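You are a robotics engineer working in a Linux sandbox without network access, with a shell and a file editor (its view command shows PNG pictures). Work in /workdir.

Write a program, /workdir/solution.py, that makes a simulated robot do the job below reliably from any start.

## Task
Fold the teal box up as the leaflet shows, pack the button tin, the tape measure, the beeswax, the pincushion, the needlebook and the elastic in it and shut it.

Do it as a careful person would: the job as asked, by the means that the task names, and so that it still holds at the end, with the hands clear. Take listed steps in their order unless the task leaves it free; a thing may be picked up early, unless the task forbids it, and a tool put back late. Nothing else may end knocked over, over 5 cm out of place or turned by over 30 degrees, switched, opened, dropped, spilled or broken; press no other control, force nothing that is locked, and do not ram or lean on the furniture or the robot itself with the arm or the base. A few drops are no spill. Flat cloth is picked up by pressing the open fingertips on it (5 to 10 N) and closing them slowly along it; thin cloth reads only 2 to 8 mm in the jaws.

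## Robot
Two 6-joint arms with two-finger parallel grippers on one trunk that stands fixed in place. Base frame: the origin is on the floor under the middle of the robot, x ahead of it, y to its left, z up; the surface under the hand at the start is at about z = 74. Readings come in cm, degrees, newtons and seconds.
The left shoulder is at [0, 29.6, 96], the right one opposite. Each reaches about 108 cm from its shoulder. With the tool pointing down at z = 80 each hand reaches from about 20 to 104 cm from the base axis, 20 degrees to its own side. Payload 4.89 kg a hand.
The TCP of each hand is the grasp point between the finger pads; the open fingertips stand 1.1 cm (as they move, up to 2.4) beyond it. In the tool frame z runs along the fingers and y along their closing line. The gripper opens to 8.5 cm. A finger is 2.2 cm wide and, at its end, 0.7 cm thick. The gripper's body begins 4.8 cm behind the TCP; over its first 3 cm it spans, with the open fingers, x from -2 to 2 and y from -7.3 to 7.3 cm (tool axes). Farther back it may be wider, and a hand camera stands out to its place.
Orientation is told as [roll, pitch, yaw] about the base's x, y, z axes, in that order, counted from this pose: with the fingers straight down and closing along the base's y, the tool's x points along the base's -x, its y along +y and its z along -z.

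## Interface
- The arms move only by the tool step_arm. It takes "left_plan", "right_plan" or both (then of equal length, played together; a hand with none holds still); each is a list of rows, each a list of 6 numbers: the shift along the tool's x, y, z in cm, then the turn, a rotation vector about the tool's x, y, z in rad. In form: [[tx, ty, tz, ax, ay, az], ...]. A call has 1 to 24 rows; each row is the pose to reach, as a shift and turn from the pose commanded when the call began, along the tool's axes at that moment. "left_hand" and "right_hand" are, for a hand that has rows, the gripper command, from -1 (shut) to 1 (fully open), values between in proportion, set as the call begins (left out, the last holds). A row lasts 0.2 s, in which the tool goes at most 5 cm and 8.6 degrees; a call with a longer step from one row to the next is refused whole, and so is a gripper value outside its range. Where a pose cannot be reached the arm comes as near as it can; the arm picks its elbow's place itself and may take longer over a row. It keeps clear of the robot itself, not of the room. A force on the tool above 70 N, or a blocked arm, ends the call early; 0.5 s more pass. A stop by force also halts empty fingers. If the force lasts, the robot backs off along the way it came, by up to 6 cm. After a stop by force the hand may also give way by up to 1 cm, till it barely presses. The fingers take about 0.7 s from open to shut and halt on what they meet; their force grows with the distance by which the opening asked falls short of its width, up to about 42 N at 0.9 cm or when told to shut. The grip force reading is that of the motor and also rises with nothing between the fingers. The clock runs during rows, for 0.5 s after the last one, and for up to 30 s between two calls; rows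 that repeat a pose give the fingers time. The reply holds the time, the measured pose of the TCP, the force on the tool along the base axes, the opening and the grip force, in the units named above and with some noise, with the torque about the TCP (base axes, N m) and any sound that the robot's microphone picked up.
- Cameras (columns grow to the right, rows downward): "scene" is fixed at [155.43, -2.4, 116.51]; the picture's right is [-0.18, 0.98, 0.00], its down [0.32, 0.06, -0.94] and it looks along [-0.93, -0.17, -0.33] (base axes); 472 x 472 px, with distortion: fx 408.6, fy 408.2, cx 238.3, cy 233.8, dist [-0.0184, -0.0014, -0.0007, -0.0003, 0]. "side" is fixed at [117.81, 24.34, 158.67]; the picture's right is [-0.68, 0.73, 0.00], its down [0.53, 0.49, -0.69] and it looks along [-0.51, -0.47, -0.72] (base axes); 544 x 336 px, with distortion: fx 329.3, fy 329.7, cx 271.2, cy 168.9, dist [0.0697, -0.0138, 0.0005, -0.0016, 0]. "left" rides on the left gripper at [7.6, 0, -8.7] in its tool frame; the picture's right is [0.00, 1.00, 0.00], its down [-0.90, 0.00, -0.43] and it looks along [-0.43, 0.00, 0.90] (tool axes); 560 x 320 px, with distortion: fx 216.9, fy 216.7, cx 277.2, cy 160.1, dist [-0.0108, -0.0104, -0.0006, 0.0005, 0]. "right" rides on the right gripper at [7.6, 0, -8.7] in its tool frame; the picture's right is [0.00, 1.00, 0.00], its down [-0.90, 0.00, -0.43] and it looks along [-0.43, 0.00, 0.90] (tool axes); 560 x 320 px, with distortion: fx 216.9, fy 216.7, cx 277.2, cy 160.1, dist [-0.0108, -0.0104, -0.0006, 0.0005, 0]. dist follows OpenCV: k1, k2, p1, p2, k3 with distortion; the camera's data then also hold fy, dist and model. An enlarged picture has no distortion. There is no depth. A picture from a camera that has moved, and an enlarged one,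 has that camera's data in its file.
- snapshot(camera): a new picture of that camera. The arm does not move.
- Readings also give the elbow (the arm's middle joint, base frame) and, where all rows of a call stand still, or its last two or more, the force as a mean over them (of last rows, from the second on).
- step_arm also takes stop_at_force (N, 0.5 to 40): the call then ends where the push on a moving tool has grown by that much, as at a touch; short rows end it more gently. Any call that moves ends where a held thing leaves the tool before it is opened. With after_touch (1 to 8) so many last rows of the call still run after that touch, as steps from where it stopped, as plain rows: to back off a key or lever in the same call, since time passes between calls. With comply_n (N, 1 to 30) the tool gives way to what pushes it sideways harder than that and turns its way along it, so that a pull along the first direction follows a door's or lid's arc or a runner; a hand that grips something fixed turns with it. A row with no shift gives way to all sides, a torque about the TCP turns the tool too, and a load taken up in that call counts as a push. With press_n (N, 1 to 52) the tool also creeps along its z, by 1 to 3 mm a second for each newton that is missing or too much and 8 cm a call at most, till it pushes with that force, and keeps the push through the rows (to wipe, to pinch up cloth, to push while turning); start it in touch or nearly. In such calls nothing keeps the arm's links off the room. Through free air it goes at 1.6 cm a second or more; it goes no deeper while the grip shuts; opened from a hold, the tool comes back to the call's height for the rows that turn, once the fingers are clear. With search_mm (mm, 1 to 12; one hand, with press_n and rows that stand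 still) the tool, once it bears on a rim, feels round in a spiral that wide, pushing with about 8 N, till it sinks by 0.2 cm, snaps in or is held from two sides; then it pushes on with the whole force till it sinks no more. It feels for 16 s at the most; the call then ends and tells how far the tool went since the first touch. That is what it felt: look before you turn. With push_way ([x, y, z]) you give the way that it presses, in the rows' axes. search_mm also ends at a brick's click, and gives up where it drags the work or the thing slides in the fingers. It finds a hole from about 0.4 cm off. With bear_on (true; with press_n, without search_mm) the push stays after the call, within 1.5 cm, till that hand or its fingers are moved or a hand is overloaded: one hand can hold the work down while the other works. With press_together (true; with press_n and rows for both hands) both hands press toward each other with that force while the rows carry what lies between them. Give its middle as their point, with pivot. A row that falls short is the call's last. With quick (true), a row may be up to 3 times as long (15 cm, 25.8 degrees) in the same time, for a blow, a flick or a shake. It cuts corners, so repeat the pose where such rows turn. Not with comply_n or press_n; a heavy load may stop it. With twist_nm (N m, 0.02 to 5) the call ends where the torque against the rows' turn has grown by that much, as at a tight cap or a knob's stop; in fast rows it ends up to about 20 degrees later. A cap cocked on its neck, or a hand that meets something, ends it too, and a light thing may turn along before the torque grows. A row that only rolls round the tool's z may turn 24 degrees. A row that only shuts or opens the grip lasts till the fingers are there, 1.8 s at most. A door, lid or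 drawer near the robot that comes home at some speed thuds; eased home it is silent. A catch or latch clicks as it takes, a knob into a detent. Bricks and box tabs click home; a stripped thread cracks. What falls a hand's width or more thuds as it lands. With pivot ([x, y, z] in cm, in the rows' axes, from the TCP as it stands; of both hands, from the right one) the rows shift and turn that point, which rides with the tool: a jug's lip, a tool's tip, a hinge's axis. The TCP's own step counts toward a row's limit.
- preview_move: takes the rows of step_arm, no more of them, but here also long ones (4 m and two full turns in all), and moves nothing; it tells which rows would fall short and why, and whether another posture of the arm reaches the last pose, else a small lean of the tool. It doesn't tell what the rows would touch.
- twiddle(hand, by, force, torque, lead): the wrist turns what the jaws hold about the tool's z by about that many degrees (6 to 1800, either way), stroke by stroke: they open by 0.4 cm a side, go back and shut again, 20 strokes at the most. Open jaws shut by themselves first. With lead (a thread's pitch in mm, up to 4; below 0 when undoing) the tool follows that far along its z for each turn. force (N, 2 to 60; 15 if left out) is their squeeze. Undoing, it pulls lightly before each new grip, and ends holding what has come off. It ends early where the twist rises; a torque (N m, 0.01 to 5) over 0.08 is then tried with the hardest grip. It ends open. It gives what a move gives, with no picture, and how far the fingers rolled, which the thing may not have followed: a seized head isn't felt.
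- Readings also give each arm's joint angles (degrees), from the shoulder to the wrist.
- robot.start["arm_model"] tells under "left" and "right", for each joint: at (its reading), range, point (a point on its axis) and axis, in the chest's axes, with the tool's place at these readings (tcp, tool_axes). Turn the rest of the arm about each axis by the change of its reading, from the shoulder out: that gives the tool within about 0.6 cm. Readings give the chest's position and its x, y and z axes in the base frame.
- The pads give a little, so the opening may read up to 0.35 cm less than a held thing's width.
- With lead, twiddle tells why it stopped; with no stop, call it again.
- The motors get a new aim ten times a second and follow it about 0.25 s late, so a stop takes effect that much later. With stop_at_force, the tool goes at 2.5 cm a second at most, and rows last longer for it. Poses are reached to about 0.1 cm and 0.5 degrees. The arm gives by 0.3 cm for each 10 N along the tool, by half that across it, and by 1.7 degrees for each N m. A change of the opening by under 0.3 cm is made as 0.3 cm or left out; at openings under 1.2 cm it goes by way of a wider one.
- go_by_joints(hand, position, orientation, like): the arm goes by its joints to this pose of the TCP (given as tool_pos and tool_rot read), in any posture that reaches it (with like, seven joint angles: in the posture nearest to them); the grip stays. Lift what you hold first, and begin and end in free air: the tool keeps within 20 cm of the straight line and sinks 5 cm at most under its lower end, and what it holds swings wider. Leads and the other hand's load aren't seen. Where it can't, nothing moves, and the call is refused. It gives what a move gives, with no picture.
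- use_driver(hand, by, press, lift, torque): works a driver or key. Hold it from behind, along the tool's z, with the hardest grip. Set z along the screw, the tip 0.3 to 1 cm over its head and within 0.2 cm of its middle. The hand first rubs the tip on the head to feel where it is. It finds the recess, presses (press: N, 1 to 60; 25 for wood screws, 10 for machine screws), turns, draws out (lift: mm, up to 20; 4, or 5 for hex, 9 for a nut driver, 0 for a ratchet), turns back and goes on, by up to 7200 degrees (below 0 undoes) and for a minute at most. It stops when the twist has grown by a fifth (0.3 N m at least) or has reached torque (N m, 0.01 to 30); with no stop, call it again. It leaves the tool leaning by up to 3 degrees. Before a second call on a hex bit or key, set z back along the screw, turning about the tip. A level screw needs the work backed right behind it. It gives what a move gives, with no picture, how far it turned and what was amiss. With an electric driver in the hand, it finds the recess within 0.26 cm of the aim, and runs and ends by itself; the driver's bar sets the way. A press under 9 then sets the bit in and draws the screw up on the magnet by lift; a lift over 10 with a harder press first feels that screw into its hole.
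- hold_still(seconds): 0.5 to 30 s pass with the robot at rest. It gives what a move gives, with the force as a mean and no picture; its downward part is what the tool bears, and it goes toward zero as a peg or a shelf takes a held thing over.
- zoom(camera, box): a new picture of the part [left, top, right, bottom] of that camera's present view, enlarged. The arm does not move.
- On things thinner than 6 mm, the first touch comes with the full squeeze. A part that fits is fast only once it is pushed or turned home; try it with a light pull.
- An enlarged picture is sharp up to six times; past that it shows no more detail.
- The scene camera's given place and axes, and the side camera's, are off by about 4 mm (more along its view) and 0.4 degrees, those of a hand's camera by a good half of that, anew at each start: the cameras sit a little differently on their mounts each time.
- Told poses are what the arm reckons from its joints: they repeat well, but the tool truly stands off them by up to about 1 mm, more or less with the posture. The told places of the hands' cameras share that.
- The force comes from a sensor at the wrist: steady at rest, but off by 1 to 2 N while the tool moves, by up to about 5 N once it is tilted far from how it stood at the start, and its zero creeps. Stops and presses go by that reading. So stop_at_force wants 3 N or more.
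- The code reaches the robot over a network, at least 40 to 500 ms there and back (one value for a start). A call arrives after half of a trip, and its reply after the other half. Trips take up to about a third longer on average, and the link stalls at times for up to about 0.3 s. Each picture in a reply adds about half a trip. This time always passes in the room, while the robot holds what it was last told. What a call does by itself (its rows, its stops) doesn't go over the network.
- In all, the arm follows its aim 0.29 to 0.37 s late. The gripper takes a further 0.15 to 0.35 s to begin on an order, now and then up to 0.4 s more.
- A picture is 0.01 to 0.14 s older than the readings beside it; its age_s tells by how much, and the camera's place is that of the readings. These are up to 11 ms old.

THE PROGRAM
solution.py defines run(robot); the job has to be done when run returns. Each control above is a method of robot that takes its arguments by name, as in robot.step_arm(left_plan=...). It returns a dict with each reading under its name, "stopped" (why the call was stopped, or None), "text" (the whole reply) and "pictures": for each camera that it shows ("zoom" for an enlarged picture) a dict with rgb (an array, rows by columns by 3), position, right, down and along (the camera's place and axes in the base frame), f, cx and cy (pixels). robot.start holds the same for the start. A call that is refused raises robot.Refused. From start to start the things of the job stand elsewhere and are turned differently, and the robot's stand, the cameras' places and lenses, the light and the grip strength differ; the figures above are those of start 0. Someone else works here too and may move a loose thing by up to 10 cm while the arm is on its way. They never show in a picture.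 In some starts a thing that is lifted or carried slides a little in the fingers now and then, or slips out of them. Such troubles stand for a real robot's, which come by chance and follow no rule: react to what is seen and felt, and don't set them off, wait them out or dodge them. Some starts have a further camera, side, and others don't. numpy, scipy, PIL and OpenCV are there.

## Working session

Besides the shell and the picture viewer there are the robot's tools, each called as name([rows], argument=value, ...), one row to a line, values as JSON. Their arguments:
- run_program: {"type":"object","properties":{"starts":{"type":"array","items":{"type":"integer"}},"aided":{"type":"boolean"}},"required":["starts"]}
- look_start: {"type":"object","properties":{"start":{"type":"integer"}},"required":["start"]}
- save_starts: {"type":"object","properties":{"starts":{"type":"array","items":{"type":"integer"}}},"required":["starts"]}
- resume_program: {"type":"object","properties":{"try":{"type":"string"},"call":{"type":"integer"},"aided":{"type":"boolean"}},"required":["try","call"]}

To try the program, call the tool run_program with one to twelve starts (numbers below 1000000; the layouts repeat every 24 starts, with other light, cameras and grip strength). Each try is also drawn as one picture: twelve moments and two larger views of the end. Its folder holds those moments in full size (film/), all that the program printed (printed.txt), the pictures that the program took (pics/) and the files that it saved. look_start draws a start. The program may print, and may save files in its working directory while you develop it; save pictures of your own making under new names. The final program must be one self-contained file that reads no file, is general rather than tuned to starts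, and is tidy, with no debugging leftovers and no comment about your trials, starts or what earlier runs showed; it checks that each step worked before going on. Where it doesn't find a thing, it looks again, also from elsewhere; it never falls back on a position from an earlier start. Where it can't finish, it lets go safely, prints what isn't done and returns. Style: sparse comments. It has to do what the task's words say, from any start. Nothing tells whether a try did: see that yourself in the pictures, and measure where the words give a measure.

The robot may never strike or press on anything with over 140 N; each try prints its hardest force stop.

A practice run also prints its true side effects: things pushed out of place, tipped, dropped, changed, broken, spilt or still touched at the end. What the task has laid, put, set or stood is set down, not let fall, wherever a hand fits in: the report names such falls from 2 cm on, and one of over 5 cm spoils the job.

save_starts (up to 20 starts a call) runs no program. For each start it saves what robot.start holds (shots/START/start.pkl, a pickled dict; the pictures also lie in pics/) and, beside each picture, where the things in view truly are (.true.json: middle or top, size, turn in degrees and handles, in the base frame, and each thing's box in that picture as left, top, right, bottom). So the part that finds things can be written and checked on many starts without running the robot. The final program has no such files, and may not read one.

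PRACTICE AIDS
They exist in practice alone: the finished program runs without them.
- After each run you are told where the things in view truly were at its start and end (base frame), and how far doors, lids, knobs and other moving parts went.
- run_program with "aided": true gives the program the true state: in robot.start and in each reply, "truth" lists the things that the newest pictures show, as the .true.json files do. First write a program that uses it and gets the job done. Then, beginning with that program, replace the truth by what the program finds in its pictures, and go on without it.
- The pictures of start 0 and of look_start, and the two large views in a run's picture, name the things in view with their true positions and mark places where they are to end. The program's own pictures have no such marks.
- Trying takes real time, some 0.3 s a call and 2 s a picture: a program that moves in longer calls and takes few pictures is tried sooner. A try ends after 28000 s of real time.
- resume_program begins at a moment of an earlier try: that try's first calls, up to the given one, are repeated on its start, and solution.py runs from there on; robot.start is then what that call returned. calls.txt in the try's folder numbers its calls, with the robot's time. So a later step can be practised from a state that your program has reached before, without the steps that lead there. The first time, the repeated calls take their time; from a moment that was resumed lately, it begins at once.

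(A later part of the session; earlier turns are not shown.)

run_program(starts=[2449,2473,2497,2456,2480,2489,2420,2435,2436,2437,2438,2440])

```text
start 2449: the program ran to its end; ended at 910 s after 370 calls; force stops 0; side effects: none; picture: runs/071_start2449/film.png
truly, at the start (base frame, cm): teal box middle [59.8, -15.9, 74.3], turned 123.0 degrees; button tin middle [107.0, -31.0, 75.9], turned 180.0 degrees; teal box inside top [59.6, -16.0, 74.5], turned 123.0 degrees; tape measure middle [98.0, -22.0, 75.8], turned 180.0 degrees; beeswax middle [107.0, -13.0, 75.8], turned 180.0 degrees; pincushion middle [98.0, -31.0, 75.9], turned 180.0 degrees; needlebook middle [107.0, -22.1, 75.8], turned -176.0 degrees; elastic middle [98.0, -13.0, 75.8], turned 177.0 degrees; helicopter leaflet middle [53.0, -49.0, 87.3], turned 0.0 degrees; teal box left back ear middle [57.1, -32.4, 74.4], turned to 0.0 degrees (shut 90.0, open 0.0); teal box left lid wing middle [47.1, -37.6, 74.4], turned to 0.1 degrees (shut 90.0, open 0.0); teal box left side middle [66.5, -26.2, 74.4], turned to -0.0 degrees (shut 90.0, open 0.0); teal box right side middle [53.1, -5.6, 74.3], turned to 0.0 degrees (shut 90.0, open 0.0); teal box back wall middle [50.3, -22.1, 74.4], turned to 0.1 degrees (shut 90.0, open 0.0); teal box right front ear middle [62.5, 0.5, 74.3], turned to 0.0 degrees (shut 90.0, open 0.0); teal box lid middle [41.3, -28.0, 74.4], turned to 0.0 degrees (shut 90.0, open 0.0)
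truly, at the end (base frame, cm): teal box middle [63.0, -9.0, 74.3], turned 90.0 degrees; button tin middle [65.9, -14.3, 75.4], turned 159.0 degrees; teal box inside top [62.9, -9.0, 74.4], turned 90.0 degrees; tape measure middle [62.2, -9.2, 75.3], turned -138.0 degrees; beeswax middle [64.0, -3.2, 75.3], turned -135.0 degrees; pincushion middle [67.5, -7.1, 75.4], turned -137.0 degrees; needlebook middle [59.1, -13.9, 75.3], turned 41.0 degrees; elastic middle [58.7, -5.2, 75.3], turned -178.0 degrees; teal box left back ear middle [54.7, -15.8, 76.9], turned to 89.5 degrees (shut 90.0, open 0.0); teal box lid middle [62.3, -9.0, 79.4], turned to 93.4 degrees (shut 90.0, open 0.0); teal box left lid wing middle [62.6, -18.0, 77.4], turned to 97.7 degrees (shut 90.0, open 0.0); teal box back wall middle [54.3, -9.0, 76.9], turned to 87.7 degrees (shut 90.0, open 0.0); teal box left side middle [63.0, -18.7, 76.9], turned to 89.5 degrees (shut 90.0, open 0.0); teal box right back ear middle [54.7, -2.4, 76.9], turned to 89.5 degrees (shut 90.0, open 0.0); teal box wall top middle [71.4, -9.0, 79.6], turned to 83.6 degrees (shut 90.0, open 0.0); teal box left front ear middle [71.4, -15.8, 76.9], turned to 89.6 degrees (shut 90.0, open 0.0)
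truly, parts that move: teal box left back ear turns from 90 (shut) to 0 (open) degrees: 0 at the start, -57.2 to 167.2 on the way, 89.5 at the end; teal box left lid wing turns from 90 (shut) to 0 (open) degrees: 0.1 at the start, 0.1 to 170.7 on the way, 97.7 at the end; teal box left side turns from 90 (shut) to 0 (open) degrees: -0 at the start, -0 to 154.5 on the way, 89.5 at the end; teal box right side turns from 90 (shut) to 0 (open) degrees: 0 at the start, -0.6 to 154.6 on the way, 90.9 at the end; teal box back wall turns from 90 (shut) to 0 (open) degrees: 0.1 at the start, -0.1 to 90.5 on the way, 87.7 at the end; teal box right front ear turns from 90 (shut) to 0 (open) degrees: 0 at the start, -57.6 to 168.1 on the way, 89.6 at the end; teal box lid turns from 90 (shut) to 0 (open) degrees: 0 at the start, -1.3 to 93.4 on the way, 93.4 at the end; teal box right back ear turns from 90 (shut) to 0 (open) degrees: 0 at the start, -57.5 to 166.3 on the way, 89.5 at the end
pack the tape measure: it is not where it was
The box is folded, packed and shut.

start 2473: the program ran to its end; ended at 801 s after 360 calls; force stops 0; side effects: none; picture: runs/071_start2473/film.png
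truly, at the start (base frame, cm): teal box middle [59.8, -15.9, 74.3], turned 123.0 degrees; button tin middle [107.0, -31.0, 75.9], turned 180.0 degrees; teal box inside top [59.6, -16.0, 74.5], turned 123.0 degrees; tape measure middle [98.0, -22.0, 75.8], turned 180.0 degrees; beeswax middle [107.0, -13.0, 75.8], turned 180.0 degrees; pincushion middle [98.0, -31.0, 75.9], turned 180.0 degrees; needlebook middle [107.0, -22.1, 75.8], turned -176.0 degrees; elastic middle [98.0, -13.0, 75.8], turned 177.0 degrees; helicopter leaflet middle [53.0, -49.0, 87.3], turned 0.0 degrees; teal box left back ear middle [57.1, -32.4, 74.4], turned to 0.0 degrees (shut 90.0, open 0.0); teal box left side middle [66.5, -26.2, 74.4], turned to -0.0 degrees (shut 90.0, open 0.0); teal box left lid wing middle [47.1, -37.6, 74.4], turned to 0.1 degrees (shut 90.0, open 0.0); teal box back wall middle [50.3, -22.1, 74.4], turned to 0.1 degrees (shut 90.0, open 0.0); teal box right front ear middle [62.5, 0.5, 74.3], turned to 0.0 degrees (shut 90.0, open 0.0); teal box lid middle [41.3, -28.0, 74.4], turned to 0.0 degrees (shut 90.0, open 0.0); teal box right side middle [53.1, -5.6, 74.3], turned to 0.0 degrees (shut 90.0, open 0.0)
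truly, at the end (base frame, cm): teal box middle [62.9, -9.4, 74.3], turned 90.0 degrees; button tin middle [65.8, -14.3, 75.4], turned 167.0 degrees; teal box inside top [62.7, -9.4, 74.4], turned 90.0 degrees; tape measure middle [62.8, -9.8, 75.3], turned -179.0 degrees; beeswax middle [63.8, -3.9, 75.3], turned -136.0 degrees; pincushion middle [67.3, -7.6, 75.4], turned -131.0 degrees; needlebook middle [59.0, -14.5, 75.3], turned 42.0 degrees; elastic middle [58.5, -5.6, 75.3], turned -178.0 degrees; teal box left back ear middle [54.5, -16.2, 76.9], turned to 89.5 degrees (shut 90.0, open 0.0); teal box lid middle [62.2, -9.5, 79.4], turned to 93.3 degrees (shut 90.0, open 0.0); teal box left lid wing middle [62.5, -18.4, 77.4], turned to 95.8 degrees (shut 90.0, open 0.0); teal box back wall middle [54.1, -9.5, 76.9], turned to 87.7 degrees (shut 90.0, open 0.0); teal box left side middle [62.9, -19.1, 76.9], turned to 89.4 degrees (shut 90.0, open 0.0); teal box right back ear middle [54.5, -2.8, 76.9], turned to 89.5 degrees (shut 90.0, open 0.0); teal box wall top middle [71.2, -9.4, 79.6], turned to 81.5 degrees (shut 90.0, open 0.0); teal box left front ear middle [71.2, -16.1, 76.9], turned to 89.6 degrees (shut 90.0, open 0.0)
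truly, parts that move: teal box left back ear turns from 90 (shut) to 0 (open) degrees: 0 at the start, -59.8 to 166 on the way, 89.5 at the end; teal box left side turns from 90 (shut) to 0 (open) degrees: -0 at the start, -0 to 155.3 on the way, 89.4 at the end; teal box left lid wing turns from 90 (shut) to 0 (open) degrees: 0.1 at the start, 0.1 to 167.7 on the way, 95.8 at the end; teal box back wall turns from 90 (shut) to 0 (open) degrees: 0.1 at the start, -0 to 90.5 on the way, 87.7 at the end; teal box right front ear turns from 90 (shut) to 0 (open) degrees: 0 at the start, -45.5 to 167.3 on the way, 89.6 at the end; teal box lid turns from 90 (shut) to 0 (open) degrees: 0 at the start, -1.1 to 93.3 on the way, 93.3 at the end; teal box right side turns from 90 (shut) to 0 (open) degrees: 0 at the start, -1 to 151.2 on the way, 90.1 at the end; teal box right back ear turns from 90 (shut) to 0 (open) degrees: 0 at the start, -45.5 to 170.1 on the way, 89.5 at the end
The box is folded, packed and shut.

start 2497: the program ran to its end; ended at 828 s after 355 calls; force stops 0; side effects: none; picture: runs/071_start2497/film.png
truly, at the start (base frame, cm): teal box middle [59.8, -15.9, 74.3], turned 123.0 degrees; button tin middle [107.0, -31.0, 75.9], turned -180.0 degrees; teal box inside top [59.6, -16.0, 74.5], turned 123.0 degrees; tape measure middle [98.0, -22.0, 75.8], turned -180.0 degrees; beeswax middle [107.0, -13.0, 75.8], turned -180.0 degrees; pincushion middle [98.0, -31.0, 75.9], turned -180.0 degrees; needlebook middle [107.0, -22.0, 75.8], turned -176.0 degrees; elastic middle [98.0, -13.0, 75.8], turned 177.0 degrees; helicopter leaflet middle [53.0, -48.9, 87.3], turned 0.0 degrees; teal box left lid wing middle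 [47.1, -37.6, 74.4], turned to 0.1 degrees (shut 90.0, open 0.0); teal box left back ear middle [57.1, -32.3, 74.4], turned to 0.0 degrees (shut 90.0, open 0.0); teal box lid middle [41.3, -28.0, 74.4], turned to 0.0 degrees (shut 90.0, open 0.0); teal box back wall middle [50.3, -22.1, 74.4], turned to 0.1 degrees (shut 90.0, open 0.0); teal box lid flap middle [32.6, -33.6, 74.4], turned to -0.0 degrees (shut 90.0, open 0.0); teal box left side middle [66.5, -26.2, 74.4], turned to -0.0 degrees (shut 90.0, open 0.0); lower rotor middle [67.5, -62.3, 74.7], turned 0.0 degrees
truly, at the end (base frame, cm): teal box middle [62.7, -9.6, 74.3], turned 90.0 degrees; button tin middle [65.7, -14.6, 75.4], turned 167.0 degrees; teal box inside top [62.5, -9.6, 74.4], turned 90.0 degrees; tape measure middle [62.5, -9.8, 75.3], turned 173.0 degrees; beeswax middle [63.6, -3.8, 75.3], turned -131.0 degrees; pincushion middle [67.1, -7.6, 75.4], turned -134.0 degrees; needlebook middle [58.5, -14.5, 75.3], turned 42.0 degrees; elastic middle [58.2, -5.6, 75.3], turned -178.0 degrees; teal box left back ear middle [54.3, -16.3, 76.9], turned to 89.5 degrees (shut 90.0, open 0.0); teal box lid middle [62.0, -9.6, 79.4], turned to 93.4 degrees (shut 90.0, open 0.0); teal box left lid wing middle [62.3, -18.5, 77.4], turned to 96.6 degrees (shut 90.0, open 0.0); teal box back wall middle [53.9, -9.6, 76.9], turned to 87.7 degrees (shut 90.0, open 0.0); teal box left side middle [62.7, -19.2, 76.9], turned to 89.5 degrees (shut 90.0, open 0.0); teal box right back ear middle [54.3, -2.8, 76.9], turned to 89.5 degrees (shut 90.0, open 0.0); teal box wall top middle [71.0, -9.5, 79.6], turned to 85.1 degrees (shut 90.0, open 0.0); teal box left front ear middle [71.0, -16.3, 76.9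], turned to 89.6 degrees (shut 90.0, open 0.0)
truly, parts that move: teal box left lid wing turns from 90 (shut) to 0 (open) degrees: 0.1 at the start, 0.1 to 168.8 on the way, 96.6 at the end; teal box left back ear turns from 90 (shut) to 0 (open) degrees: 0 at the start, -60.8 to 168.5 on the way, 89.5 at the end; teal box lid turns from 90 (shut) to 0 (open) degrees: 0 at the start, -1 to 93.4 on the way, 93.4 at the end; teal box back wall turns from 90 (shut) to 0 (open) degrees: 0.1 at the start, -0.1 to 90.5 on the way, 87.7 at the end; teal box lid flap turns from 90 (shut) to 0 (open) degrees: -0 at the start, -0 to 109.8 on the way, 86.4 at the end; teal box left side turns from 90 (shut) to 0 (open) degrees: -0 at the start, -0 to 155.6 on the way, 89.5 at the end; teal box right side turns from 90 (shut) to 0 (open) degrees: 0 at the start, -0.7 to 153.3 on the way, 89.6 at the end; teal box right front ear turns from 90 (shut) to 0 (open) degrees: 0 at the start, -53 to 167 on the way, 89.6 at the end
The box is folded, packed and shut.

start 2456: the program ran to its end; ended at 870 s after 373 calls; force stops 0; side effects: none; picture: runs/071_start2456/film.png
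truly, at the start (base frame, cm): teal box middle [68.4, -23.3, 74.3], turned 80.0 degrees; button tin middle [107.0, -36.0, 75.9], turned -180.0 degrees; teal box inside top [68.2, -23.3, 74.4], turned 80.0 degrees; tape measure middle [98.0, -27.0, 75.8], turned -180.0 degrees; beeswax middle [107.0, -18.0, 75.8], turned -180.0 degrees; pincushion middle [98.0, -36.0, 75.9], turned -180.0 degrees; needlebook middle [107.0, -27.0, 75.8], turned -176.0 degrees; elastic middle [98.0, -18.0, 75.8], turned 177.0 degrees; helicopter leaflet middle [53.0, -53.9, 87.3], turned 0.0 degrees; teal box left back ear middle [55.1, -33.4, 74.3], turned to 0.0 degrees (shut 90.0, open 0.0); teal box left side middle [66.2, -35.4, 74.3], turned to 0.0 degrees (shut 90.0, open 0.0); teal box left lid wing middle [44.3, -30.4, 74.3], turned to 0.0 degrees (shut 90.0, open 0.0); teal box left front ear middle [77.3, -37.4, 74.3], turned to -0.0 degrees (shut 90.0, open 0.0); teal box back wall middle [57.3, -21.3, 74.3], turned to -0.0 degrees (shut 90.0, open 0.0); teal box lid middle [46.6, -19.4, 74.3], turned to 0.0 degrees (shut 90.0, open 0.0); lower rotor middle [67.5, -67.3, 74.7], turned 0.0 degrees
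truly, at the end (base frame, cm): teal box middle [63.0, -14.4, 74.3], turned 90.0 degrees; button tin middle [66.3, -19.7, 75.4], turned 163.0 degrees; teal box inside top [62.9, -14.4, 74.4], turned 90.0 degrees; tape measure middle [62.8, -14.7, 75.3], turned 172.0 degrees; beeswax middle [64.0, -8.6, 75.3], turned -141.0 degrees; pincushion middle [67.6, -12.6, 75.4], turned -127.0 degrees; needlebook middle [59.0, -19.3, 75.3], turned 40.0 degrees; elastic middle [58.6, -10.6, 75.3], turned -177.0 degrees; teal box left back ear middle [54.7, -21.2, 77.0], turned to 89.5 degrees (shut 90.0, open 0.0); teal box lid middle [62.3, -14.4, 79.5], turned to 92.8 degrees (shut 90.0, open 0.0); teal box left lid wing middle [62.6, -23.4, 77.4], turned to 96.0 degrees (shut 90.0, open 0.0); teal box back wall middle [54.3, -14.4, 76.9], turned to 87.7 degrees (shut 90.0, open 0.0); teal box left side middle [63.0, -24.1, 76.9], turned to 89.4 degrees (shut 90.0, open 0.0); teal box right back ear middle [54.7, -7.7, 76.9], turned to 89.5 degrees (shut 90.0, open 0.0); teal box wall top middle [71.4, -14.4, 79.6], turned to 83.3 degrees (shut 90.0, open 0.0); teal box left front ear middle [71.4, -21.2, 77.0], turned to 89.6 degrees (shut 90.0, open 0.0)
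truly, parts that move: teal box left back ear turns from 90 (shut) to 0 (open) degrees: 0 at the start, -53.8 to 167.2 on the way, 89.5 at the end; teal box left side turns from 90 (shut) to 0 (open) degrees: 0 at the start, 0 to 153.5 on the way, 89.4 at the end; teal box left lid wing turns from 90 (shut) to 0 (open) degrees: 0 at the start, 0 to 167 on the way, 96 at the end; teal box left front ear turns from 90 (shut) to 0 (open) degrees: -0 at the start, -53.9 to 167.6 on the way, 89.6 at the end; teal box back wall turns from 90 (shut) to 0 (open) degrees: -0 at the start, -0.1 to 90.5 on the way, 87.7 at the end; teal box lid turns from 90 (shut) to 0 (open) degrees: 0 at the start, -1.1 to 92.8 on the way, 92.8 at the end; teal box right back ear turns from 90 (shut) to 0 (open) degrees: 0 at the start, -54.1 to 166.4 on the way, 89.5 at the end; teal box right side turns from 90 (shut) to 0 (open) degrees: 0 at the start, -0.7 to 153.6 on the way, 90.4 at the end
pack the beeswax: stopped in row 5 (right hand): the held thing left the tool; the commanded pose is now the measured one
The box is folded, packed and shut.

start 2480: the program ran to its end; ended at 925 s after 394 calls; force stops 0; side effects: none; picture: runs/071_start2480/film.png
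truly, at the start (base frame, cm): teal box middle [68.4, -23.3, 74.3], turned 80.0 degrees; button tin middle [107.0, -36.0, 75.9], turned -180.0 degrees; teal box inside top [68.2, -23.3, 74.4], turned 80.0 degrees; tape measure middle [98.0, -27.0, 75.8], turned -180.0 degrees; beeswax middle [107.0, -18.0, 75.8], turned -180.0 degrees; pincushion middle [98.0, -36.0, 75.9], turned -180.0 degrees; needlebook middle [107.0, -27.0, 75.8], turned -176.0 degrees; elastic middle [98.0, -18.0, 75.8], turned 177.0 degrees; helicopter leaflet middle [53.0, -53.9, 87.3], turned 0.0 degrees; teal box left back ear middle [55.1, -33.4, 74.3], turned to 0.0 degrees (shut 90.0, open 0.0); teal box left lid wing middle [44.3, -30.4, 74.3], turned to 0.0 degrees (shut 90.0, open 0.0); teal box left side middle [66.2, -35.4, 74.3], turned to 0.0 degrees (shut 90.0, open 0.0); teal box right lid wing middle [48.3, -8.2, 74.3], turned to 0.0 degrees (shut 90.0, open 0.0); teal box right back ear middle [59.5, -9.2, 74.3], turned to 0.0 degrees (shut 90.0, open 0.0); teal box back wall middle [57.3, -21.3, 74.3], turned to -0.0 degrees (shut 90.0, open 0.0); lower rotor middle [67.5, -67.3, 74.7], turned 0.0 degrees
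truly, at the end (base frame, cm): teal box middle [62.9, -14.3, 74.3], turned 90.0 degrees; button tin middle [66.2, -19.4, 75.4], turned 168.0 degrees; teal box inside top [62.8, -14.3, 74.4], turned 90.0 degrees; tape measure middle [62.8, -14.8, 75.3], turned 176.0 degrees; beeswax middle [64.0, -8.3, 75.3], turned -128.0 degrees; pincushion middle [66.9, -12.6, 75.4], turned -150.0 degrees; needlebook middle [58.8, -19.5, 75.3], turned 41.0 degrees; elastic middle [58.6, -10.7, 75.3], turned -177.0 degrees; teal box left back ear middle [54.6, -21.0, 76.9], turned to 89.5 degrees (shut 90.0, open 0.0); teal box lid middle [62.2, -14.3, 79.4], turned to 93.5 degrees (shut 90.0, open 0.0); teal box left lid wing middle [62.5, -23.3, 77.3], turned to 96.7 degrees (shut 90.0, open 0.0); teal box back wall middle [54.2, -14.3, 76.9], turned to 87.7 degrees (shut 90.0, open 0.0); teal box left side middle [62.9, -24.0, 76.9], turned to 89.5 degrees (shut 90.0, open 0.0); teal box right back ear middle [54.6, -7.6, 76.9], turned to 89.5 degrees (shut 90.0, open 0.0); teal box wall top middle [71.3, -14.3, 79.6], turned to 85.7 degrees (shut 90.0, open 0.0); teal box left front ear middle [71.3, -21.0, 76.9], turned to 89.6 degrees (shut 90.0, open 0.0)
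truly, parts that move: teal box left back ear turns from 90 (shut) to 0 (open) degrees: 0 at the start, -62.5 to 167.3 on the way, 89.5 at the end; teal box left lid wing turns from 90 (shut) to 0 (open) degrees: 0 at the start, 0 to 169.2 on the way, 96.7 at the end; teal box left side turns from 90 (shut) to 0 (open) degrees: 0 at the start, 0 to 156.1 on the way, 89.5 at the end; teal box right lid wing turns from 90 (shut) to 0 (open) degrees: 0 at the start, -2.1 to 169.6 on the way, 97.2 at the end; teal box right back ear turns from 90 (shut) to 0 (open) degrees: 0 at the start, -56.1 to 167.6 on the way, 89.5 at the end; teal box back wall turns from 90 (shut) to 0 (open) degrees: -0 at the start, -0.1 to 90.5 on the way, 87.7 at the end; teal box right side turns from 90 (shut) to 0 (open) degrees: 0 at the start, -1.5 to 154.2 on the way, 90.2 at the end; teal box lid turns from 90 (shut) to 0 (open) degrees: 0 at the start, -1.2 to 93.5 on the way, 93.5 at the end
pack the pincushion: it is not where it was
pack the pincushion: a finger came down on something
pack the pincushion: a finger came down on something
pack the pincushion: a finger came down on something
pack the pincushion: a finger came down on something
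The box is folded, packed and shut.

start 2489: the program ran to its end; ended at 894 s after 379 calls; force stops 0; side effects: none; picture: runs/071_start2489/film.png
truly, at the start (base frame, cm): teal box middle [60.7, 26.5, 74.3], turned 103.0 degrees; button tin middle [101.1, 43.1, 75.9], turned -135.0 degrees; teal box inside top [60.5, 26.5, 74.4], turned 103.0 degrees; tape measure middle [88.4, 43.1, 75.8], turned -135.0 degrees; beeswax middle [88.4, 55.9, 75.8], turned -135.0 degrees; pincushion middle [94.8, 36.8, 75.9], turned -135.0 degrees; needlebook middle [94.8, 49.5, 75.8], turned -131.0 degrees; elastic middle [82.0, 49.5, 75.8], turned -138.0 degrees; helicopter leaflet middle [75.6, -7.7, 87.3], turned 45.0 degrees; teal box left back ear middle [52.6, 12.0, 74.3], turned to 0.0 degrees (shut 90.0, open 0.0); teal box left side middle [63.5, 14.5, 74.3], turned to -0.0 degrees (shut 90.0, open 0.0); teal box left lid wing middle [41.4, 10.4, 74.3], turned to 0.0 degrees (shut 90.0, open 0.0); teal box back wall middle [49.7, 23.9, 74.3], turned to -0.0 degrees (shut 90.0, open 0.0); teal box left front ear middle [74.5, 17.1, 74.3], turned to -0.0 degrees (shut 90.0, open 0.0); teal box right back ear middle [46.9, 35.9, 74.3], turned to 0.0 degrees (shut 90.0, open 0.0); teal box right lid wing middle [36.3, 32.3, 74.3], turned to 0.0 degrees (shut 90.0, open 0.0)
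truly, at the end (base frame, cm): teal box middle [52.6, 29.1, 74.3], turned 135.0 degrees; button tin middle [51.3, 35.4, 75.4], turned -59.0 degrees; teal box inside top [52.5, 29.0, 74.4], turned 135.0 degrees; tape measure middle [52.3, 29.4, 75.3], turned -105.0 degrees; beeswax middle [57.5, 25.7, 75.3], turned -167.0 degrees; pincushion middle [57.1, 31.2, 75.4], turned -93.0 degrees; needlebook middle [46.2, 30.0, 75.3], turned 4.0 degrees; elastic middle [52.2, 23.4, 75.3], turned -139.0 degrees; teal box right back ear middle [42.0, 28.0, 76.9], turned to 89.5 degrees (shut 90.0, open 0.0); teal box lid middle [52.1, 28.6, 79.4], turned to 93.6 degrees (shut 90.0, open 0.0); teal box right lid wing middle [46.1, 35.1, 77.3], turned to 98.3 degrees (shut 90.0, open 0.0); teal box back wall middle [46.4, 22.9, 76.9], turned to 87.7 degrees (shut 90.0, open 0.0); teal box right side middle [45.9, 35.9, 76.9], turned to 90.4 degrees (shut 90.0, open 0.0); teal box left back ear middle [51.4, 18.4, 76.9], turned to 89.6 degrees (shut 90.0, open 0.0); teal box left lid wing middle [58.6, 22.4, 77.3], turned to 95.5 degrees (shut 90.0, open 0.0); teal box wall top middle [58.6, 34.9, 79.6], turned to 86.3 degrees (shut 90.0, open 0.0)
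truly, parts that move: teal box left back ear turns from 90 (shut) to 0 (open) degrees: 0 at the start, -34.4 to 166.9 on the way, 89.6 at the end; teal box left side turns from 90 (shut) to 0 (open) degrees: -0 at the start, -0 to 148.5 on the way, 89 at the end; teal box left lid wing turns from 90 (shut) to 0 (open) degrees: 0 at the start, 0 to 166.4 on the way, 95.5 at the end; teal box back wall turns from 90 (shut) to 0 (open) degrees: -0 at the start, -0 to 90.5 on the way, 87.7 at the end; teal box left front ear turns from 90 (shut) to 0 (open) degrees: -0 at the start, -34.4 to 167.9 on the way, 89.6 at the end; teal box right back ear turns from 90 (shut) to 0 (open) degrees: 0 at the start, -61.4 to 167.2 on the way, 89.5 at the end; teal box right lid wing turns from 90 (shut) to 0 (open) degrees: 0 at the start, -0.1 to 170.8 on the way, 98.3 at the end; teal box lid turns from 90 (shut) to 0 (open) degrees: -0 at the start, -1.2 to 93.6 on the way, 93.6 at the end
pack the tape measure: it is not where it was
The box is folded, packed and shut.

start 2420: the program ran to its end; ended at 802 s after 354 calls; force stops 0; side effects: none; picture: runs/071_start2420/film.png
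truly, at the start (base frame, cm): teal box middle [61.5, -12.4, 74.3], turned 71.0 degrees; button tin middle [102.0, -31.0, 75.9], turned -180.0 degrees; teal box inside top [61.4, -12.4, 74.4], turned 71.0 degrees; tape measure middle [93.0, -22.0, 75.8], turned -180.0 degrees; beeswax middle [102.0, -13.0, 75.8], turned -180.0 degrees; pincushion middle [93.0, -31.0, 75.9], turned -180.0 degrees; needlebook middle [102.0, -22.0, 75.8], turned -176.0 degrees; elastic middle [93.0, -13.0, 75.8], turned 177.0 degrees; helicopter leaflet middle [48.0, -48.9, 87.3], turned 0.0 degrees; teal box right back ear middle [54.9, 2.9, 74.3], turned to 0.0 degrees (shut 90.0, open 0.0); teal box right lid wing middle [43.9, 5.5, 74.3], turned to 0.0 degrees (shut 90.0, open 0.0); teal box left front ear middle [68.2, -27.7, 74.3], turned to -0.0 degrees (shut 90.0, open 0.0); teal box right side middle [65.5, -0.8, 74.3], turned to -0.0 degrees (shut 90.0, open 0.0); teal box left side middle [57.5, -24.1, 74.3], turned to 0.0 degrees (shut 90.0, open 0.0); teal box back wall middle [50.8, -8.8, 74.3], turned to -0.0 degrees (shut 90.0, open 0.0); teal box lid middle [40.6, -5.3, 74.3], turned to -0.0 degrees (shut 90.0, open 0.0)
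truly, at the end (base frame, cm): teal box middle [60.6, -9.5, 74.3], turned 91.0 degrees; button tin middle [63.8, -14.6, 75.4], turned 179.0 degrees; teal box inside top [60.5, -9.5, 74.4], turned 91.0 degrees; tape measure middle [60.7, -9.8, 75.3], turned 174.0 degrees; beeswax middle [61.6, -3.5, 75.3], turned -130.0 degrees; pincushion middle [65.3, -7.6, 75.4], turned -123.0 degrees; needlebook middle [56.8, -14.4, 75.3], turned 42.0 degrees; elastic middle [56.2, -5.7, 75.3], turned -176.0 degrees; teal box left back ear middle [52.4, -16.3, 76.9], turned to 89.5 degrees (shut 90.0, open 0.0); teal box lid middle [59.9, -9.5, 79.4], turned to 93.2 degrees (shut 90.0, open 0.0); teal box left lid wing middle [60.3, -18.4, 77.4], turned to 96.8 degrees (shut 90.0, open 0.0); teal box back wall middle [51.9, -9.6, 76.9], turned to 87.7 degrees (shut 90.0, open 0.0); teal box left side middle [60.7, -19.1, 76.9], turned to 89.4 degrees (shut 90.0, open 0.0); teal box right back ear middle [52.2, -2.8, 76.9], turned to 89.5 degrees (shut 90.0, open 0.0); teal box wall top middle [69.0, -9.4, 79.6], turned to 88.1 degrees (shut 90.0, open 0.0); teal box left front ear middle [69.1, -16.1, 76.9], turned to 89.6 degrees (shut 90.0, open 0.0)
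truly, parts that move: teal box right back ear turns from 90 (shut) to 0 (open) degrees: 0 at the start, -50.3 to 167.9 on the way, 89.5 at the end; teal box right lid wing turns from 90 (shut) to 0 (open) degrees: 0 at the start, -1.4 to 167.4 on the way, 96.1 at the end; teal box left front ear turns from 90 (shut) to 0 (open) degrees: -0 at the start, -63.4 to 166.7 on the way, 89.6 at the end; teal box right side turns from 90 (shut) to 0 (open) degrees: -0 at the start, -1.3 to 152.5 on the way, 89.9 at the end; teal box left side turns from 90 (shut) to 0 (open) degrees: 0 at the start, 0 to 156.4 on the way, 89.4 at the end; teal box back wall turns from 90 (shut) to 0 (open) degrees: -0 at the start, -0.1 to 90.5 on the way, 87.7 at the end; teal box lid turns from 90 (shut) to 0 (open) degrees: -0 at the start, -1.1 to 93.2 on the way, 93.2 at the end; teal box front wall turns from 90 (shut) to 0 (open) degrees: -0 at the start, -0 to 90.5 on the way, 89.5 at the end
The box is folded, packed and shut.

start 2435: the program ran to its end; ended at 826 s after 357 calls; force stops 0; side effects: none; picture: runs/071_start2435/film.png
truly, at the start (base frame, cm): teal box middle [65.0, -25.2, 74.3], turned 106.0 degrees; button tin middle [102.0, -36.0, 75.9], turned -180.0 degrees; teal box inside top [64.8, -25.2, 74.5], turned 106.0 degrees; tape measure middle [93.0, -27.0, 75.8], turned -180.0 degrees; beeswax middle [102.0, -18.0, 75.8], turned -180.0 degrees; pincushion middle [93.0, -36.0, 75.9], turned -180.0 degrees; needlebook middle [102.0, -27.0, 75.8], turned -176.0 degrees; elastic middle [93.0, -18.0, 75.8], turned 177.0 degrees; helicopter leaflet middle [48.0, -53.9, 87.3], turned 0.0 degrees; teal box left lid wing middle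 [46.6, -42.3, 74.4], turned to 0.1 degrees (shut 90.0, open 0.0); teal box left back ear middle [57.7, -40.2, 74.4], turned to 0.0 degrees (shut 90.0, open 0.0); teal box lid middle [43.8, -31.4, 74.4], turned to 0.0 degrees (shut 90.0, open 0.0); teal box back wall middle [54.1, -28.4, 74.4], turned to 0.1 degrees (shut 90.0, open 0.0); teal box lid flap middle [33.9, -34.4, 74.4], turned to -0.0 degrees (shut 90.0, open 0.0); teal box left side middle [68.5, -37.0, 74.4], turned to -0.0 degrees (shut 90.0, open 0.0); lower rotor middle [62.5, -67.3, 74.7], turned 0.0 degrees
truly, at the end (base frame, cm): teal box middle [60.7, -14.4, 74.3], turned 90.0 degrees; button tin middle [63.9, -20.0, 75.4], turned 167.0 degrees; teal box inside top [60.5, -14.4, 74.4], turned 90.0 degrees; tape measure middle [60.6, -14.7, 75.3], turned 177.0 degrees; beeswax middle [61.8, -8.6, 75.3], turned -129.0 degrees; pincushion middle [65.3, -12.6, 75.4], turned -130.0 degrees; needlebook middle [56.8, -19.1, 75.3], turned 40.0 degrees; elastic middle [56.4, -10.5, 75.3], turned -178.0 degrees; teal box left back ear middle [52.3, -21.1, 77.0], turned to 89.5 degrees (shut 90.0, open 0.0); teal box lid middle [60.0, -14.4, 79.4], turned to 93.2 degrees (shut 90.0, open 0.0); teal box left lid wing middle [60.2, -23.5, 77.4], turned to 94.7 degrees (shut 90.0, open 0.0); teal box back wall middle [51.9, -14.4, 76.9], turned to 87.7 degrees (shut 90.0, open 0.0); teal box left side middle [60.6, -24.1, 76.9], turned to 89.4 degrees (shut 90.0, open 0.0); teal box right back ear middle [52.4, -7.7, 76.9], turned to 89.5 degrees (shut 90.0, open 0.0); teal box wall top middle [69.0, -14.5, 79.6], turned to 83.3 degrees (shut 90.0, open 0.0); teal box left front ear middle [69.0, -21.2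, 77.0], turned to 89.6 degrees (shut 90.0, open 0.0)
truly, parts that move: teal box left lid wing turns from 90 (shut) to 0 (open) degrees: 0.1 at the start, 0.1 to 165.5 on the way, 94.7 at the end; teal box left back ear turns from 90 (shut) to 0 (open) degrees: 0 at the start, -63.5 to 167.3 on the way, 89.5 at the end; teal box lid turns from 90 (shut) to 0 (open) degrees: 0 at the start, -1 to 93.2 on the way, 93.2 at the end; teal box back wall turns from 90 (shut) to 0 (open) degrees: 0.1 at the start, -0.1 to 90.5 on the way, 87.7 at the end; teal box lid flap turns from 90 (shut) to 0 (open) degrees: -0 at the start, -0 to 107.3 on the way, 86.6 at the end; teal box left side turns from 90 (shut) to 0 (open) degrees: -0 at the start, -0 to 156.4 on the way, 89.4 at the end; teal box right side turns from 90 (shut) to 0 (open) degrees: 0.1 at the start, -0.3 to 153.7 on the way, 90.8 at the end; teal box right back ear turns from 90 (shut) to 0 (open) degrees: 0 at the start, -54.5 to 166.9 on the way, 89.5 at the end
The box is folded, packed and shut.

start 2436: the program ran to its end; ended at 961 s after 349 calls; force stops 0; side effects: none; picture: runs/071_start2436/film.png
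truly, at the start (base frame, cm): teal box middle [61.9, -18.3, 74.3], turned 68.0 degrees; button tin middle [102.0, -31.0, 75.9], turned -180.0 degrees; teal box inside top [61.7, -18.3, 74.4], turned 68.0 degrees; tape measure middle [93.0, -22.0, 75.8], turned -180.0 degrees; beeswax middle [102.0, -13.0, 75.8], turned -180.0 degrees; pincushion middle [93.0, -31.0, 75.9], turned -180.0 degrees; needlebook middle [102.0, -22.0, 75.8], turned -176.0 degrees; elastic middle [93.0, -13.0, 75.8], turned 177.0 degrees; helicopter leaflet middle [48.0, -48.9, 87.3], turned 0.0 degrees; lower rotor middle [62.5, -62.3, 74.7], turned 0.0 degrees; teal box right back ear middle [56.2, -2.6, 74.3], turned to 0.0 degrees (shut 90.0, open 0.0); teal box right lid wing middle [45.4, 0.7, 74.3], turned to 0.0 degrees (shut 90.0, open 0.0); teal box left front ear middle [67.6, -34.0, 74.3], turned to -0.0 degrees (shut 90.0, open 0.0); teal box left side middle [57.2, -29.7, 74.3], turned to 0.0 degrees (shut 90.0, open 0.0); helicopter frame middle [56.5, -68.5, 75.8], turned 0.0 degrees; teal box right side middle [66.6, -6.9, 74.3], turned to 0.0 degrees (shut 90.0, open 0.0)
truly, at the end (base frame, cm): teal box middle [60.6, -9.2, 74.3], turned 90.0 degrees; button tin middle [63.7, -14.4, 75.4], turned 179.0 degrees; teal box inside top [60.4, -9.2, 74.4], turned 90.0 degrees; tape measure middle [60.5, -9.5, 75.3], turned 173.0 degrees; beeswax middle [61.8, -3.3, 75.3], turned -132.0 degrees; pincushion middle [65.2, -7.5, 75.4], turned -125.0 degrees; needlebook middle [56.5, -14.1, 75.3], turned 40.0 degrees; elastic middle [56.4, -5.4, 75.3], turned -177.0 degrees; teal box left back ear middle [52.2, -15.9, 77.0], turned to 89.6 degrees (shut 90.0, open 0.0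); teal box lid middle [59.9, -9.2, 79.4], turned to 93.2 degrees (shut 90.0, open 0.0); teal box left lid wing middle [60.1, -18.2, 77.4], turned to 96.5 degrees (shut 90.0, open 0.0); teal box back wall middle [51.8, -9.2, 76.9], turned to 87.7 degrees (shut 90.0, open 0.0); teal box left side middle [60.5, -18.9, 76.9], turned to 89.4 degrees (shut 90.0, open 0.0); teal box right back ear middle [52.3, -2.5, 76.9], turned to 89.5 degrees (shut 90.0, open 0.0); teal box wall top middle [69.0, -9.3, 79.6], turned to 85.0 degrees (shut 90.0, open 0.0); teal box left front ear middle [68.9, -16.0, 77.0], turned to 89.6 degrees (shut 90.0, open 0.0)
truly, parts that move: teal box right back ear turns from 90 (shut) to 0 (open) degrees: 0 at the start, -57.5 to 166.9 on the way, 89.5 at the end; teal box right lid wing turns from 90 (shut) to 0 (open) degrees: 0 at the start, -1.2 to 169.2 on the way, 97.9 at the end; teal box left front ear turns from 90 (shut) to 0 (open) degrees: -0 at the start, -60 to 167.6 on the way, 89.6 at the end; teal box left side turns from 90 (shut) to 0 (open) degrees: 0 at the start, 0 to 155.3 on the way, 89.4 at the end; teal box right side turns from 90 (shut) to 0 (open) degrees: 0 at the start, -0.9 to 154.6 on the way, 91.1 at the end; teal box lid turns from 90 (shut) to 0 (open) degrees: 0 at the start, -1.2 to 93.2 on the way, 93.2 at the end; teal box back wall turns from 90 (shut) to 0 (open) degrees: -0 at the start, -0.1 to 90.5 on the way, 87.7 at the end; teal box front wall turns from 90 (shut) to 0 (open) degrees: -0 at the start, -0 to 90.5 on the way, 89.5 at the end
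The box is folded, packed and shut.

start 2437: the program ran to its end; ended at 836 s after 370 calls; force stops 0; side effects: none; picture: runs/071_start2437/film.png
truly, at the start (base frame, cm): teal box middle [62.0, -23.0, 74.3], turned 97.0 degrees; button tin middle [102.0, -31.0, 75.9], turned 180.0 degrees; teal box inside top [61.8, -23.1, 74.5], turned 97.0 degrees; tape measure middle [93.0, -22.0, 75.8], turned 180.0 degrees; beeswax middle [102.0, -13.0, 75.8], turned 180.0 degrees; pincushion middle [93.0, -31.0, 75.9], turned 180.0 degrees; needlebook middle [102.0, -22.1, 75.8], turned -176.0 degrees; elastic middle [93.0, -13.0, 75.8], turned 177.0 degrees; helicopter leaflet middle [48.0, -49.0, 87.3], turned 0.0 degrees; teal box left side middle [63.6, -35.3, 74.4], turned to -0.0 degrees (shut 90.0, open 0.0); box leaflet middle [91.4, -47.6, 87.3], turned -179.0 degrees; teal box left front ear middle [74.7, -33.8, 74.4], turned to -0.0 degrees (shut 90.0, open 0.0); lower rotor middle [62.5, -62.3, 74.7], turned 0.0 degrees; teal box left back ear middle [52.4, -36.7, 74.4], turned to -0.2 degrees (shut 90.0, open 0.0); flybar middle [77.8, -68.0, 74.9], turned 0.0 degrees; helicopter frame middle [56.5, -68.5, 75.8], turned 0.0 degrees
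truly, at the end (base frame, cm): teal box middle [60.2, -9.4, 74.3], turned 89.0 degrees; button tin middle [63.3, -15.0, 75.4], turned -180.0 degrees; teal box inside top [60.0, -9.4, 74.4], turned 89.0 degrees; tape measure middle [60.0, -9.9, 75.3], turned 171.0 degrees; beeswax middle [61.4, -3.7, 75.3], turned -134.0 degrees; pincushion middle [64.6, -7.7, 75.4], turned -129.0 degrees; needlebook middle [55.9, -14.3, 75.3], turned 40.0 degrees; elastic middle [55.9, -5.6, 75.3], turned -179.0 degrees; teal box left back ear middle [51.7, -16.0, 77.0], turned to 89.5 degrees (shut 90.0, open 0.0); teal box lid middle [59.5, -9.4, 79.4], turned to 93.1 degrees (shut 90.0, open 0.0); teal box left lid wing middle [59.6, -18.4, 77.4], turned to 94.5 degrees (shut 90.0, open 0.0); teal box back wall middle [51.4, -9.2, 76.9], turned to 87.7 degrees (shut 90.0, open 0.0); teal box left side middle [60.0, -19.1, 76.9], turned to 89.4 degrees (shut 90.0, open 0.0); teal box right back ear middle [52.0, -2.6, 76.9], turned to 89.5 degrees (shut 90.0, open 0.0); teal box wall top middle [68.5, -9.6, 79.6], turned to 86.0 degrees (shut 90.0, open 0.0); teal box left front ear middle [68.4, -16.3, 77.0], turned to 89.6 degrees (shut 90.0, open 0.0)
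truly, parts that move: teal box left side turns from 90 (shut) to 0 (open) degrees: -0 at the start, -0 to 153.3 on the way, 89.4 at the end; teal box left front ear turns from 90 (shut) to 0 (open) degrees: -0 at the start, -53 to 169 on the way, 89.6 at the end; teal box left back ear turns from 90 (shut) to 0 (open) degrees: -0.2 at the start, -53 to 167.4 on the way, 89.5 at the end; teal box right side turns from 90 (shut) to 0 (open) degrees: 0.1 at the start, 0.1 to 153.1 on the way, 91.2 at the end; teal box right back ear turns from 90 (shut) to 0 (open) degrees: -0 at the start, -52.2 to 166.5 on the way, 89.5 at the end; teal box front wall turns from 90 (shut) to 0 (open) degrees: -0 at the start, -0 to 90.5 on the way, 89.5 at the end; teal box wall top turns from 90 (shut) to 0 (open) degrees: -0 at the start, -0 to 98.2 on the way, 86 at the end; teal box right front ear turns from 90 (shut) to 0 (open) degrees: 0.1 at the start, -52.2 to 167.3 on the way, 89.6 at the end
pack the beeswax: it is not where it was
The box is folded, packed and shut.

start 2438: the program ran to its end; ended at 884 s after 345 calls; force stops 0; side effects: none; picture: runs/071_start2438/film.png
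truly, at the start (base frame, cm): teal box middle [64.0, -13.4, 74.3], turned 78.0 degrees; button tin middle [102.0, -31.0, 75.9], turned -180.0 degrees; teal box inside top [63.9, -13.4, 74.4], turned 78.0 degrees; tape measure middle [93.0, -22.0, 75.8], turned -180.0 degrees; beeswax middle [102.0, -13.0, 75.8], turned -180.0 degrees; pincushion middle [93.0, -31.0, 75.9], turned -180.0 degrees; needlebook middle [102.0, -22.0, 75.8], turned -176.0 degrees; elastic middle [93.0, -13.0, 75.8], turned 177.0 degrees; helicopter leaflet middle [48.0, -48.9, 87.3], turned 0.0 degrees; teal box left side middle [61.5, -25.5, 74.3], turned to 0.0 degrees (shut 90.0, open 0.0); teal box left back ear middle [50.5, -23.1, 74.3], turned to 0.0 degrees (shut 90.0, open 0.0); teal box right back ear middle [55.5, 0.9, 74.3], turned to 0.0 degrees (shut 90.0, open 0.0); teal box left front ear middle [72.5, -27.8, 74.3], turned to -0.0 degrees (shut 90.0, open 0.0); teal box right side middle [66.6, -1.4, 74.3], turned to 0.0 degrees (shut 90.0, open 0.0); teal box left lid wing middle [39.7, -19.8, 74.3], turned to 0.0 degrees (shut 90.0, open 0.0); teal box right lid wing middle [44.4, 2.2, 74.3], turned to 0.0 degrees (shut 90.0, open 0.0)
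truly, at the end (base frame, cm): teal box middle [60.8, -9.4, 74.3], turned 91.0 degrees; button tin middle [63.9, -14.4, 75.4], turned -180.0 degrees; teal box inside top [60.6, -9.4, 74.4], turned 91.0 degrees; tape measure middle [60.6, -9.8, 75.3], turned 175.0 degrees; beeswax middle [61.8, -3.7, 75.3], turned -130.0 degrees; pincushion middle [65.3, -7.6, 75.4], turned -123.0 degrees; needlebook middle [56.9, -14.4, 75.3], turned 42.0 degrees; elastic middle [56.3, -5.7, 75.3], turned -178.0 degrees; teal box left back ear middle [52.5, -16.3, 76.9], turned to 89.5 degrees (shut 90.0, open 0.0); teal box lid middle [60.1, -9.4, 79.4], turned to 93.2 degrees (shut 90.0, open 0.0); teal box left lid wing middle [60.5, -18.4, 77.4], turned to 96.6 degrees (shut 90.0, open 0.0); teal box back wall middle [52.0, -9.5, 76.9], turned to 87.7 degrees (shut 90.0, open 0.0); teal box left side middle [60.9, -19.1, 76.9], turned to 89.4 degrees (shut 90.0, open 0.0); teal box right back ear middle [52.3, -2.8, 76.9], turned to 89.5 degrees (shut 90.0, open 0.0); teal box wall top middle [69.1, -9.3, 79.6], turned to 84.3 degrees (shut 90.0, open 0.0); teal box left front ear middle [69.2, -16.1, 76.9], turned to 89.6 degrees (shut 90.0, open 0.0)
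truly, parts that move: teal box left side turns from 90 (shut) to 0 (open) degrees: 0 at the start, 0 to 157 on the way, 89.4 at the end; teal box left back ear turns from 90 (shut) to 0 (open) degrees: 0 at the start, -65.2 to 166.6 on the way, 89.5 at the end; teal box right back ear turns from 90 (shut) to 0 (open) degrees: 0 at the start, -45.9 to 167.5 on the way, 89.5 at the end; teal box left front ear turns from 90 (shut) to 0 (open) degrees: -0 at the start, -65.3 to 167.1 on the way, 89.6 at the end; teal box right side turns from 90 (shut) to 0 (open) degrees: 0 at the start, -0.6 to 151.3 on the way, 90.2 at the end; teal box left lid wing turns from 90 (shut) to 0 (open) degrees: 0 at the start, 0 to 168.1 on the way, 96.6 at the end; teal box right lid wing turns from 90 (shut) to 0 (open) degrees: 0 at the start, -0.5 to 166.5 on the way, 96 at the end; teal box back wall turns from 90 (shut) to 0 (open) degrees: -0 at the start, -0 to 90.5 on the way, 87.7 at the end
The box is folded, packed and shut.

start 2440: the program ran to its end; ended at 799 s after 362 calls; force stops 0; side effects: none; picture: runs/071_start2440/film.png
truly, at the start (base frame, cm): teal box middle [59.9, -21.2, 74.3], turned 73.0 degrees; button tin middle [102.0, -31.0, 75.9], turned -180.0 degrees; teal box inside top [59.8, -21.2, 74.4], turned 73.0 degrees; tape measure middle [93.0, -22.0, 75.8], turned -180.0 degrees; beeswax middle [102.0, -13.0, 75.8], turned -180.0 degrees; pincushion middle [93.0, -31.0, 75.9], turned -180.0 degrees; needlebook middle [102.0, -22.0, 75.8], turned -176.0 degrees; elastic middle [93.0, -13.0, 75.8], turned 177.0 degrees; helicopter leaflet middle [48.0, -48.9, 87.3], turned 0.0 degrees; teal box left side middle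 [56.4, -33.0, 74.3], turned to 0.0 degrees (shut 90.0, open 0.0); teal box right back ear middle [52.6, -6.2, 74.3], turned to 0.0 degrees (shut 90.0, open 0.0); teal box left back ear middle [45.6, -29.8, 74.3], turned to 0.0 degrees (shut 90.0, open 0.0); teal box right lid wing middle [41.6, -4.0, 74.3], turned to 0.0 degrees (shut 90.0, open 0.0); teal box right side middle [63.4, -9.4, 74.3], turned to -0.0 degrees (shut 90.0, open 0.0); teal box back wall middle [49.1, -18.0, 74.3], turned to 0.0 degrees (shut 90.0, open 0.0); teal box left front ear middle [67.2, -36.2, 74.3], turned to 0.0 degrees (shut 90.0, open 0.0)
truly, at the end (base frame, cm): teal box middle [60.4, -9.6, 74.3], turned 90.0 degrees; button tin middle [63.7, -14.7, 75.4], turned 179.0 degrees; teal box inside top [60.3, -9.6, 74.4], turned 90.0 degrees; tape measure middle [60.3, -9.9, 75.3], turned 174.0 degrees; beeswax middle [61.5, -3.9, 75.3], turned -130.0 degrees; pincushion middle [64.9, -7.8, 75.4], turned -130.0 degrees; needlebook middle [56.7, -14.2, 75.3], turned 41.0 degrees; elastic middle [56.0, -6.1, 75.3], turned -176.0 degrees; teal box left back ear middle [52.1, -16.4, 76.9], turned to 89.5 degrees (shut 90.0, open 0.0); teal box lid middle [59.7, -9.7, 79.4], turned to 93.3 degrees (shut 90.0, open 0.0); teal box left lid wing middle [60.1, -18.6, 77.4], turned to 98.3 degrees (shut 90.0, open 0.0); teal box back wall middle [51.7, -9.7, 76.9], turned to 87.7 degrees (shut 90.0, open 0.0); teal box left side middle [60.5, -19.3, 76.9], turned to 89.5 degrees (shut 90.0, open 0.0); teal box right back ear middle [52.0, -3.0, 76.9], turned to 89.5 degrees (shut 90.0, open 0.0); teal box wall top middle [68.8, -9.6, 79.6], turned to 85.5 degrees (shut 90.0, open 0.0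); teal box left front ear middle [68.8, -16.3, 76.9], turned to 89.6 degrees (shut 90.0, open 0.0)
truly, parts that move: teal box left side turns from 90 (shut) to 0 (open) degrees: 0 at the start, 0 to 157 on the way, 89.5 at the end; teal box right back ear turns from 90 (shut) to 0 (open) degrees: 0 at the start, -51.4 to 167.5 on the way, 89.5 at the end; teal box left back ear turns from 90 (shut) to 0 (open) degrees: 0 at the start, -65.4 to 167.7 on the way, 89.5 at the end; teal box right lid wing turns from 90 (shut) to 0 (open) degrees: 0 at the start, -0.6 to 169.2 on the way, 97.1 at the end; teal box right side turns from 90 (shut) to 0 (open) degrees: -0 at the start, -0.8 to 152.8 on the way, 90.1 at the end; teal box back wall turns from 90 (shut) to 0 (open) degrees: 0 at the start, 0 to 90.5 on the way, 87.7 at the end; teal box left front ear turns from 90 (shut) to 0 (open) degrees: 0 at the start, -65.4 to 169.3 on the way, 89.6 at the end; teal box lid turns from 90 (shut) to 0 (open) degrees: 0 at the start, -1.1 to 93.3 on the way, 93.3 at the end
The box is folded, packed and shut.
```

```bash
cd /workdir; cmp solution.py dev/solution_071.py && echo same; ls runs/071_start2480/pics | grep png | tail -34 | tr '\n' ' '; python3 - <<'P'
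from PIL import Image, ImageDraw
import glob
ds=sorted(glob.glob('runs/071_*'))
W,H=400,230
im=Image.new('RGB',(W*4,H*3))
for i,d in enumerate(ds):
    f=Image.open(d+'/film.png').convert('RGB').crop((640,615,1280,985)).resize((W,H))
    ImageDraw.Draw(f).text((4,4),d[-4:],fill=(255,0,0))
    im.paste(f,(i%4*W,i//4*H))
im.save('/tmp/ends071.png')
fs=sorted(glob.glob('runs/071_start2480/pics/*_right.png'))[-21:-9]
W,H=560,320
im=Image.new('RGB',(W*3,H*4))
for i,f in enumerate(fs):
    p=Image.open(f).convert('RGB'); ImageDraw.Draw(p).text((4,4),f[-13:-4],fill=(255,0,0)); im.paste(p,(i%3*W,i//3*H))
im.save('/tmp/pin2480.png')
P
```

```text
same
246_right.png 263_left.png 273_left.png 283_left.png 286_right.png 288_right.png 291_right.png 302_right.png 305_right.png 308_right.png 320_right.png 324_right.png 327_right.png 339_right.png 342_right.png 345_right.png 350_right.png 353_right.png 357_right.png 360_right.png 364_right.png 367_right.png 372_right.png 375_right.png 379_right.png 382_right.png 392_right.png 395_right.png 398_right.png 408_right.png 411_right.png 414_right.png 425_right.png 447_right.png 
```

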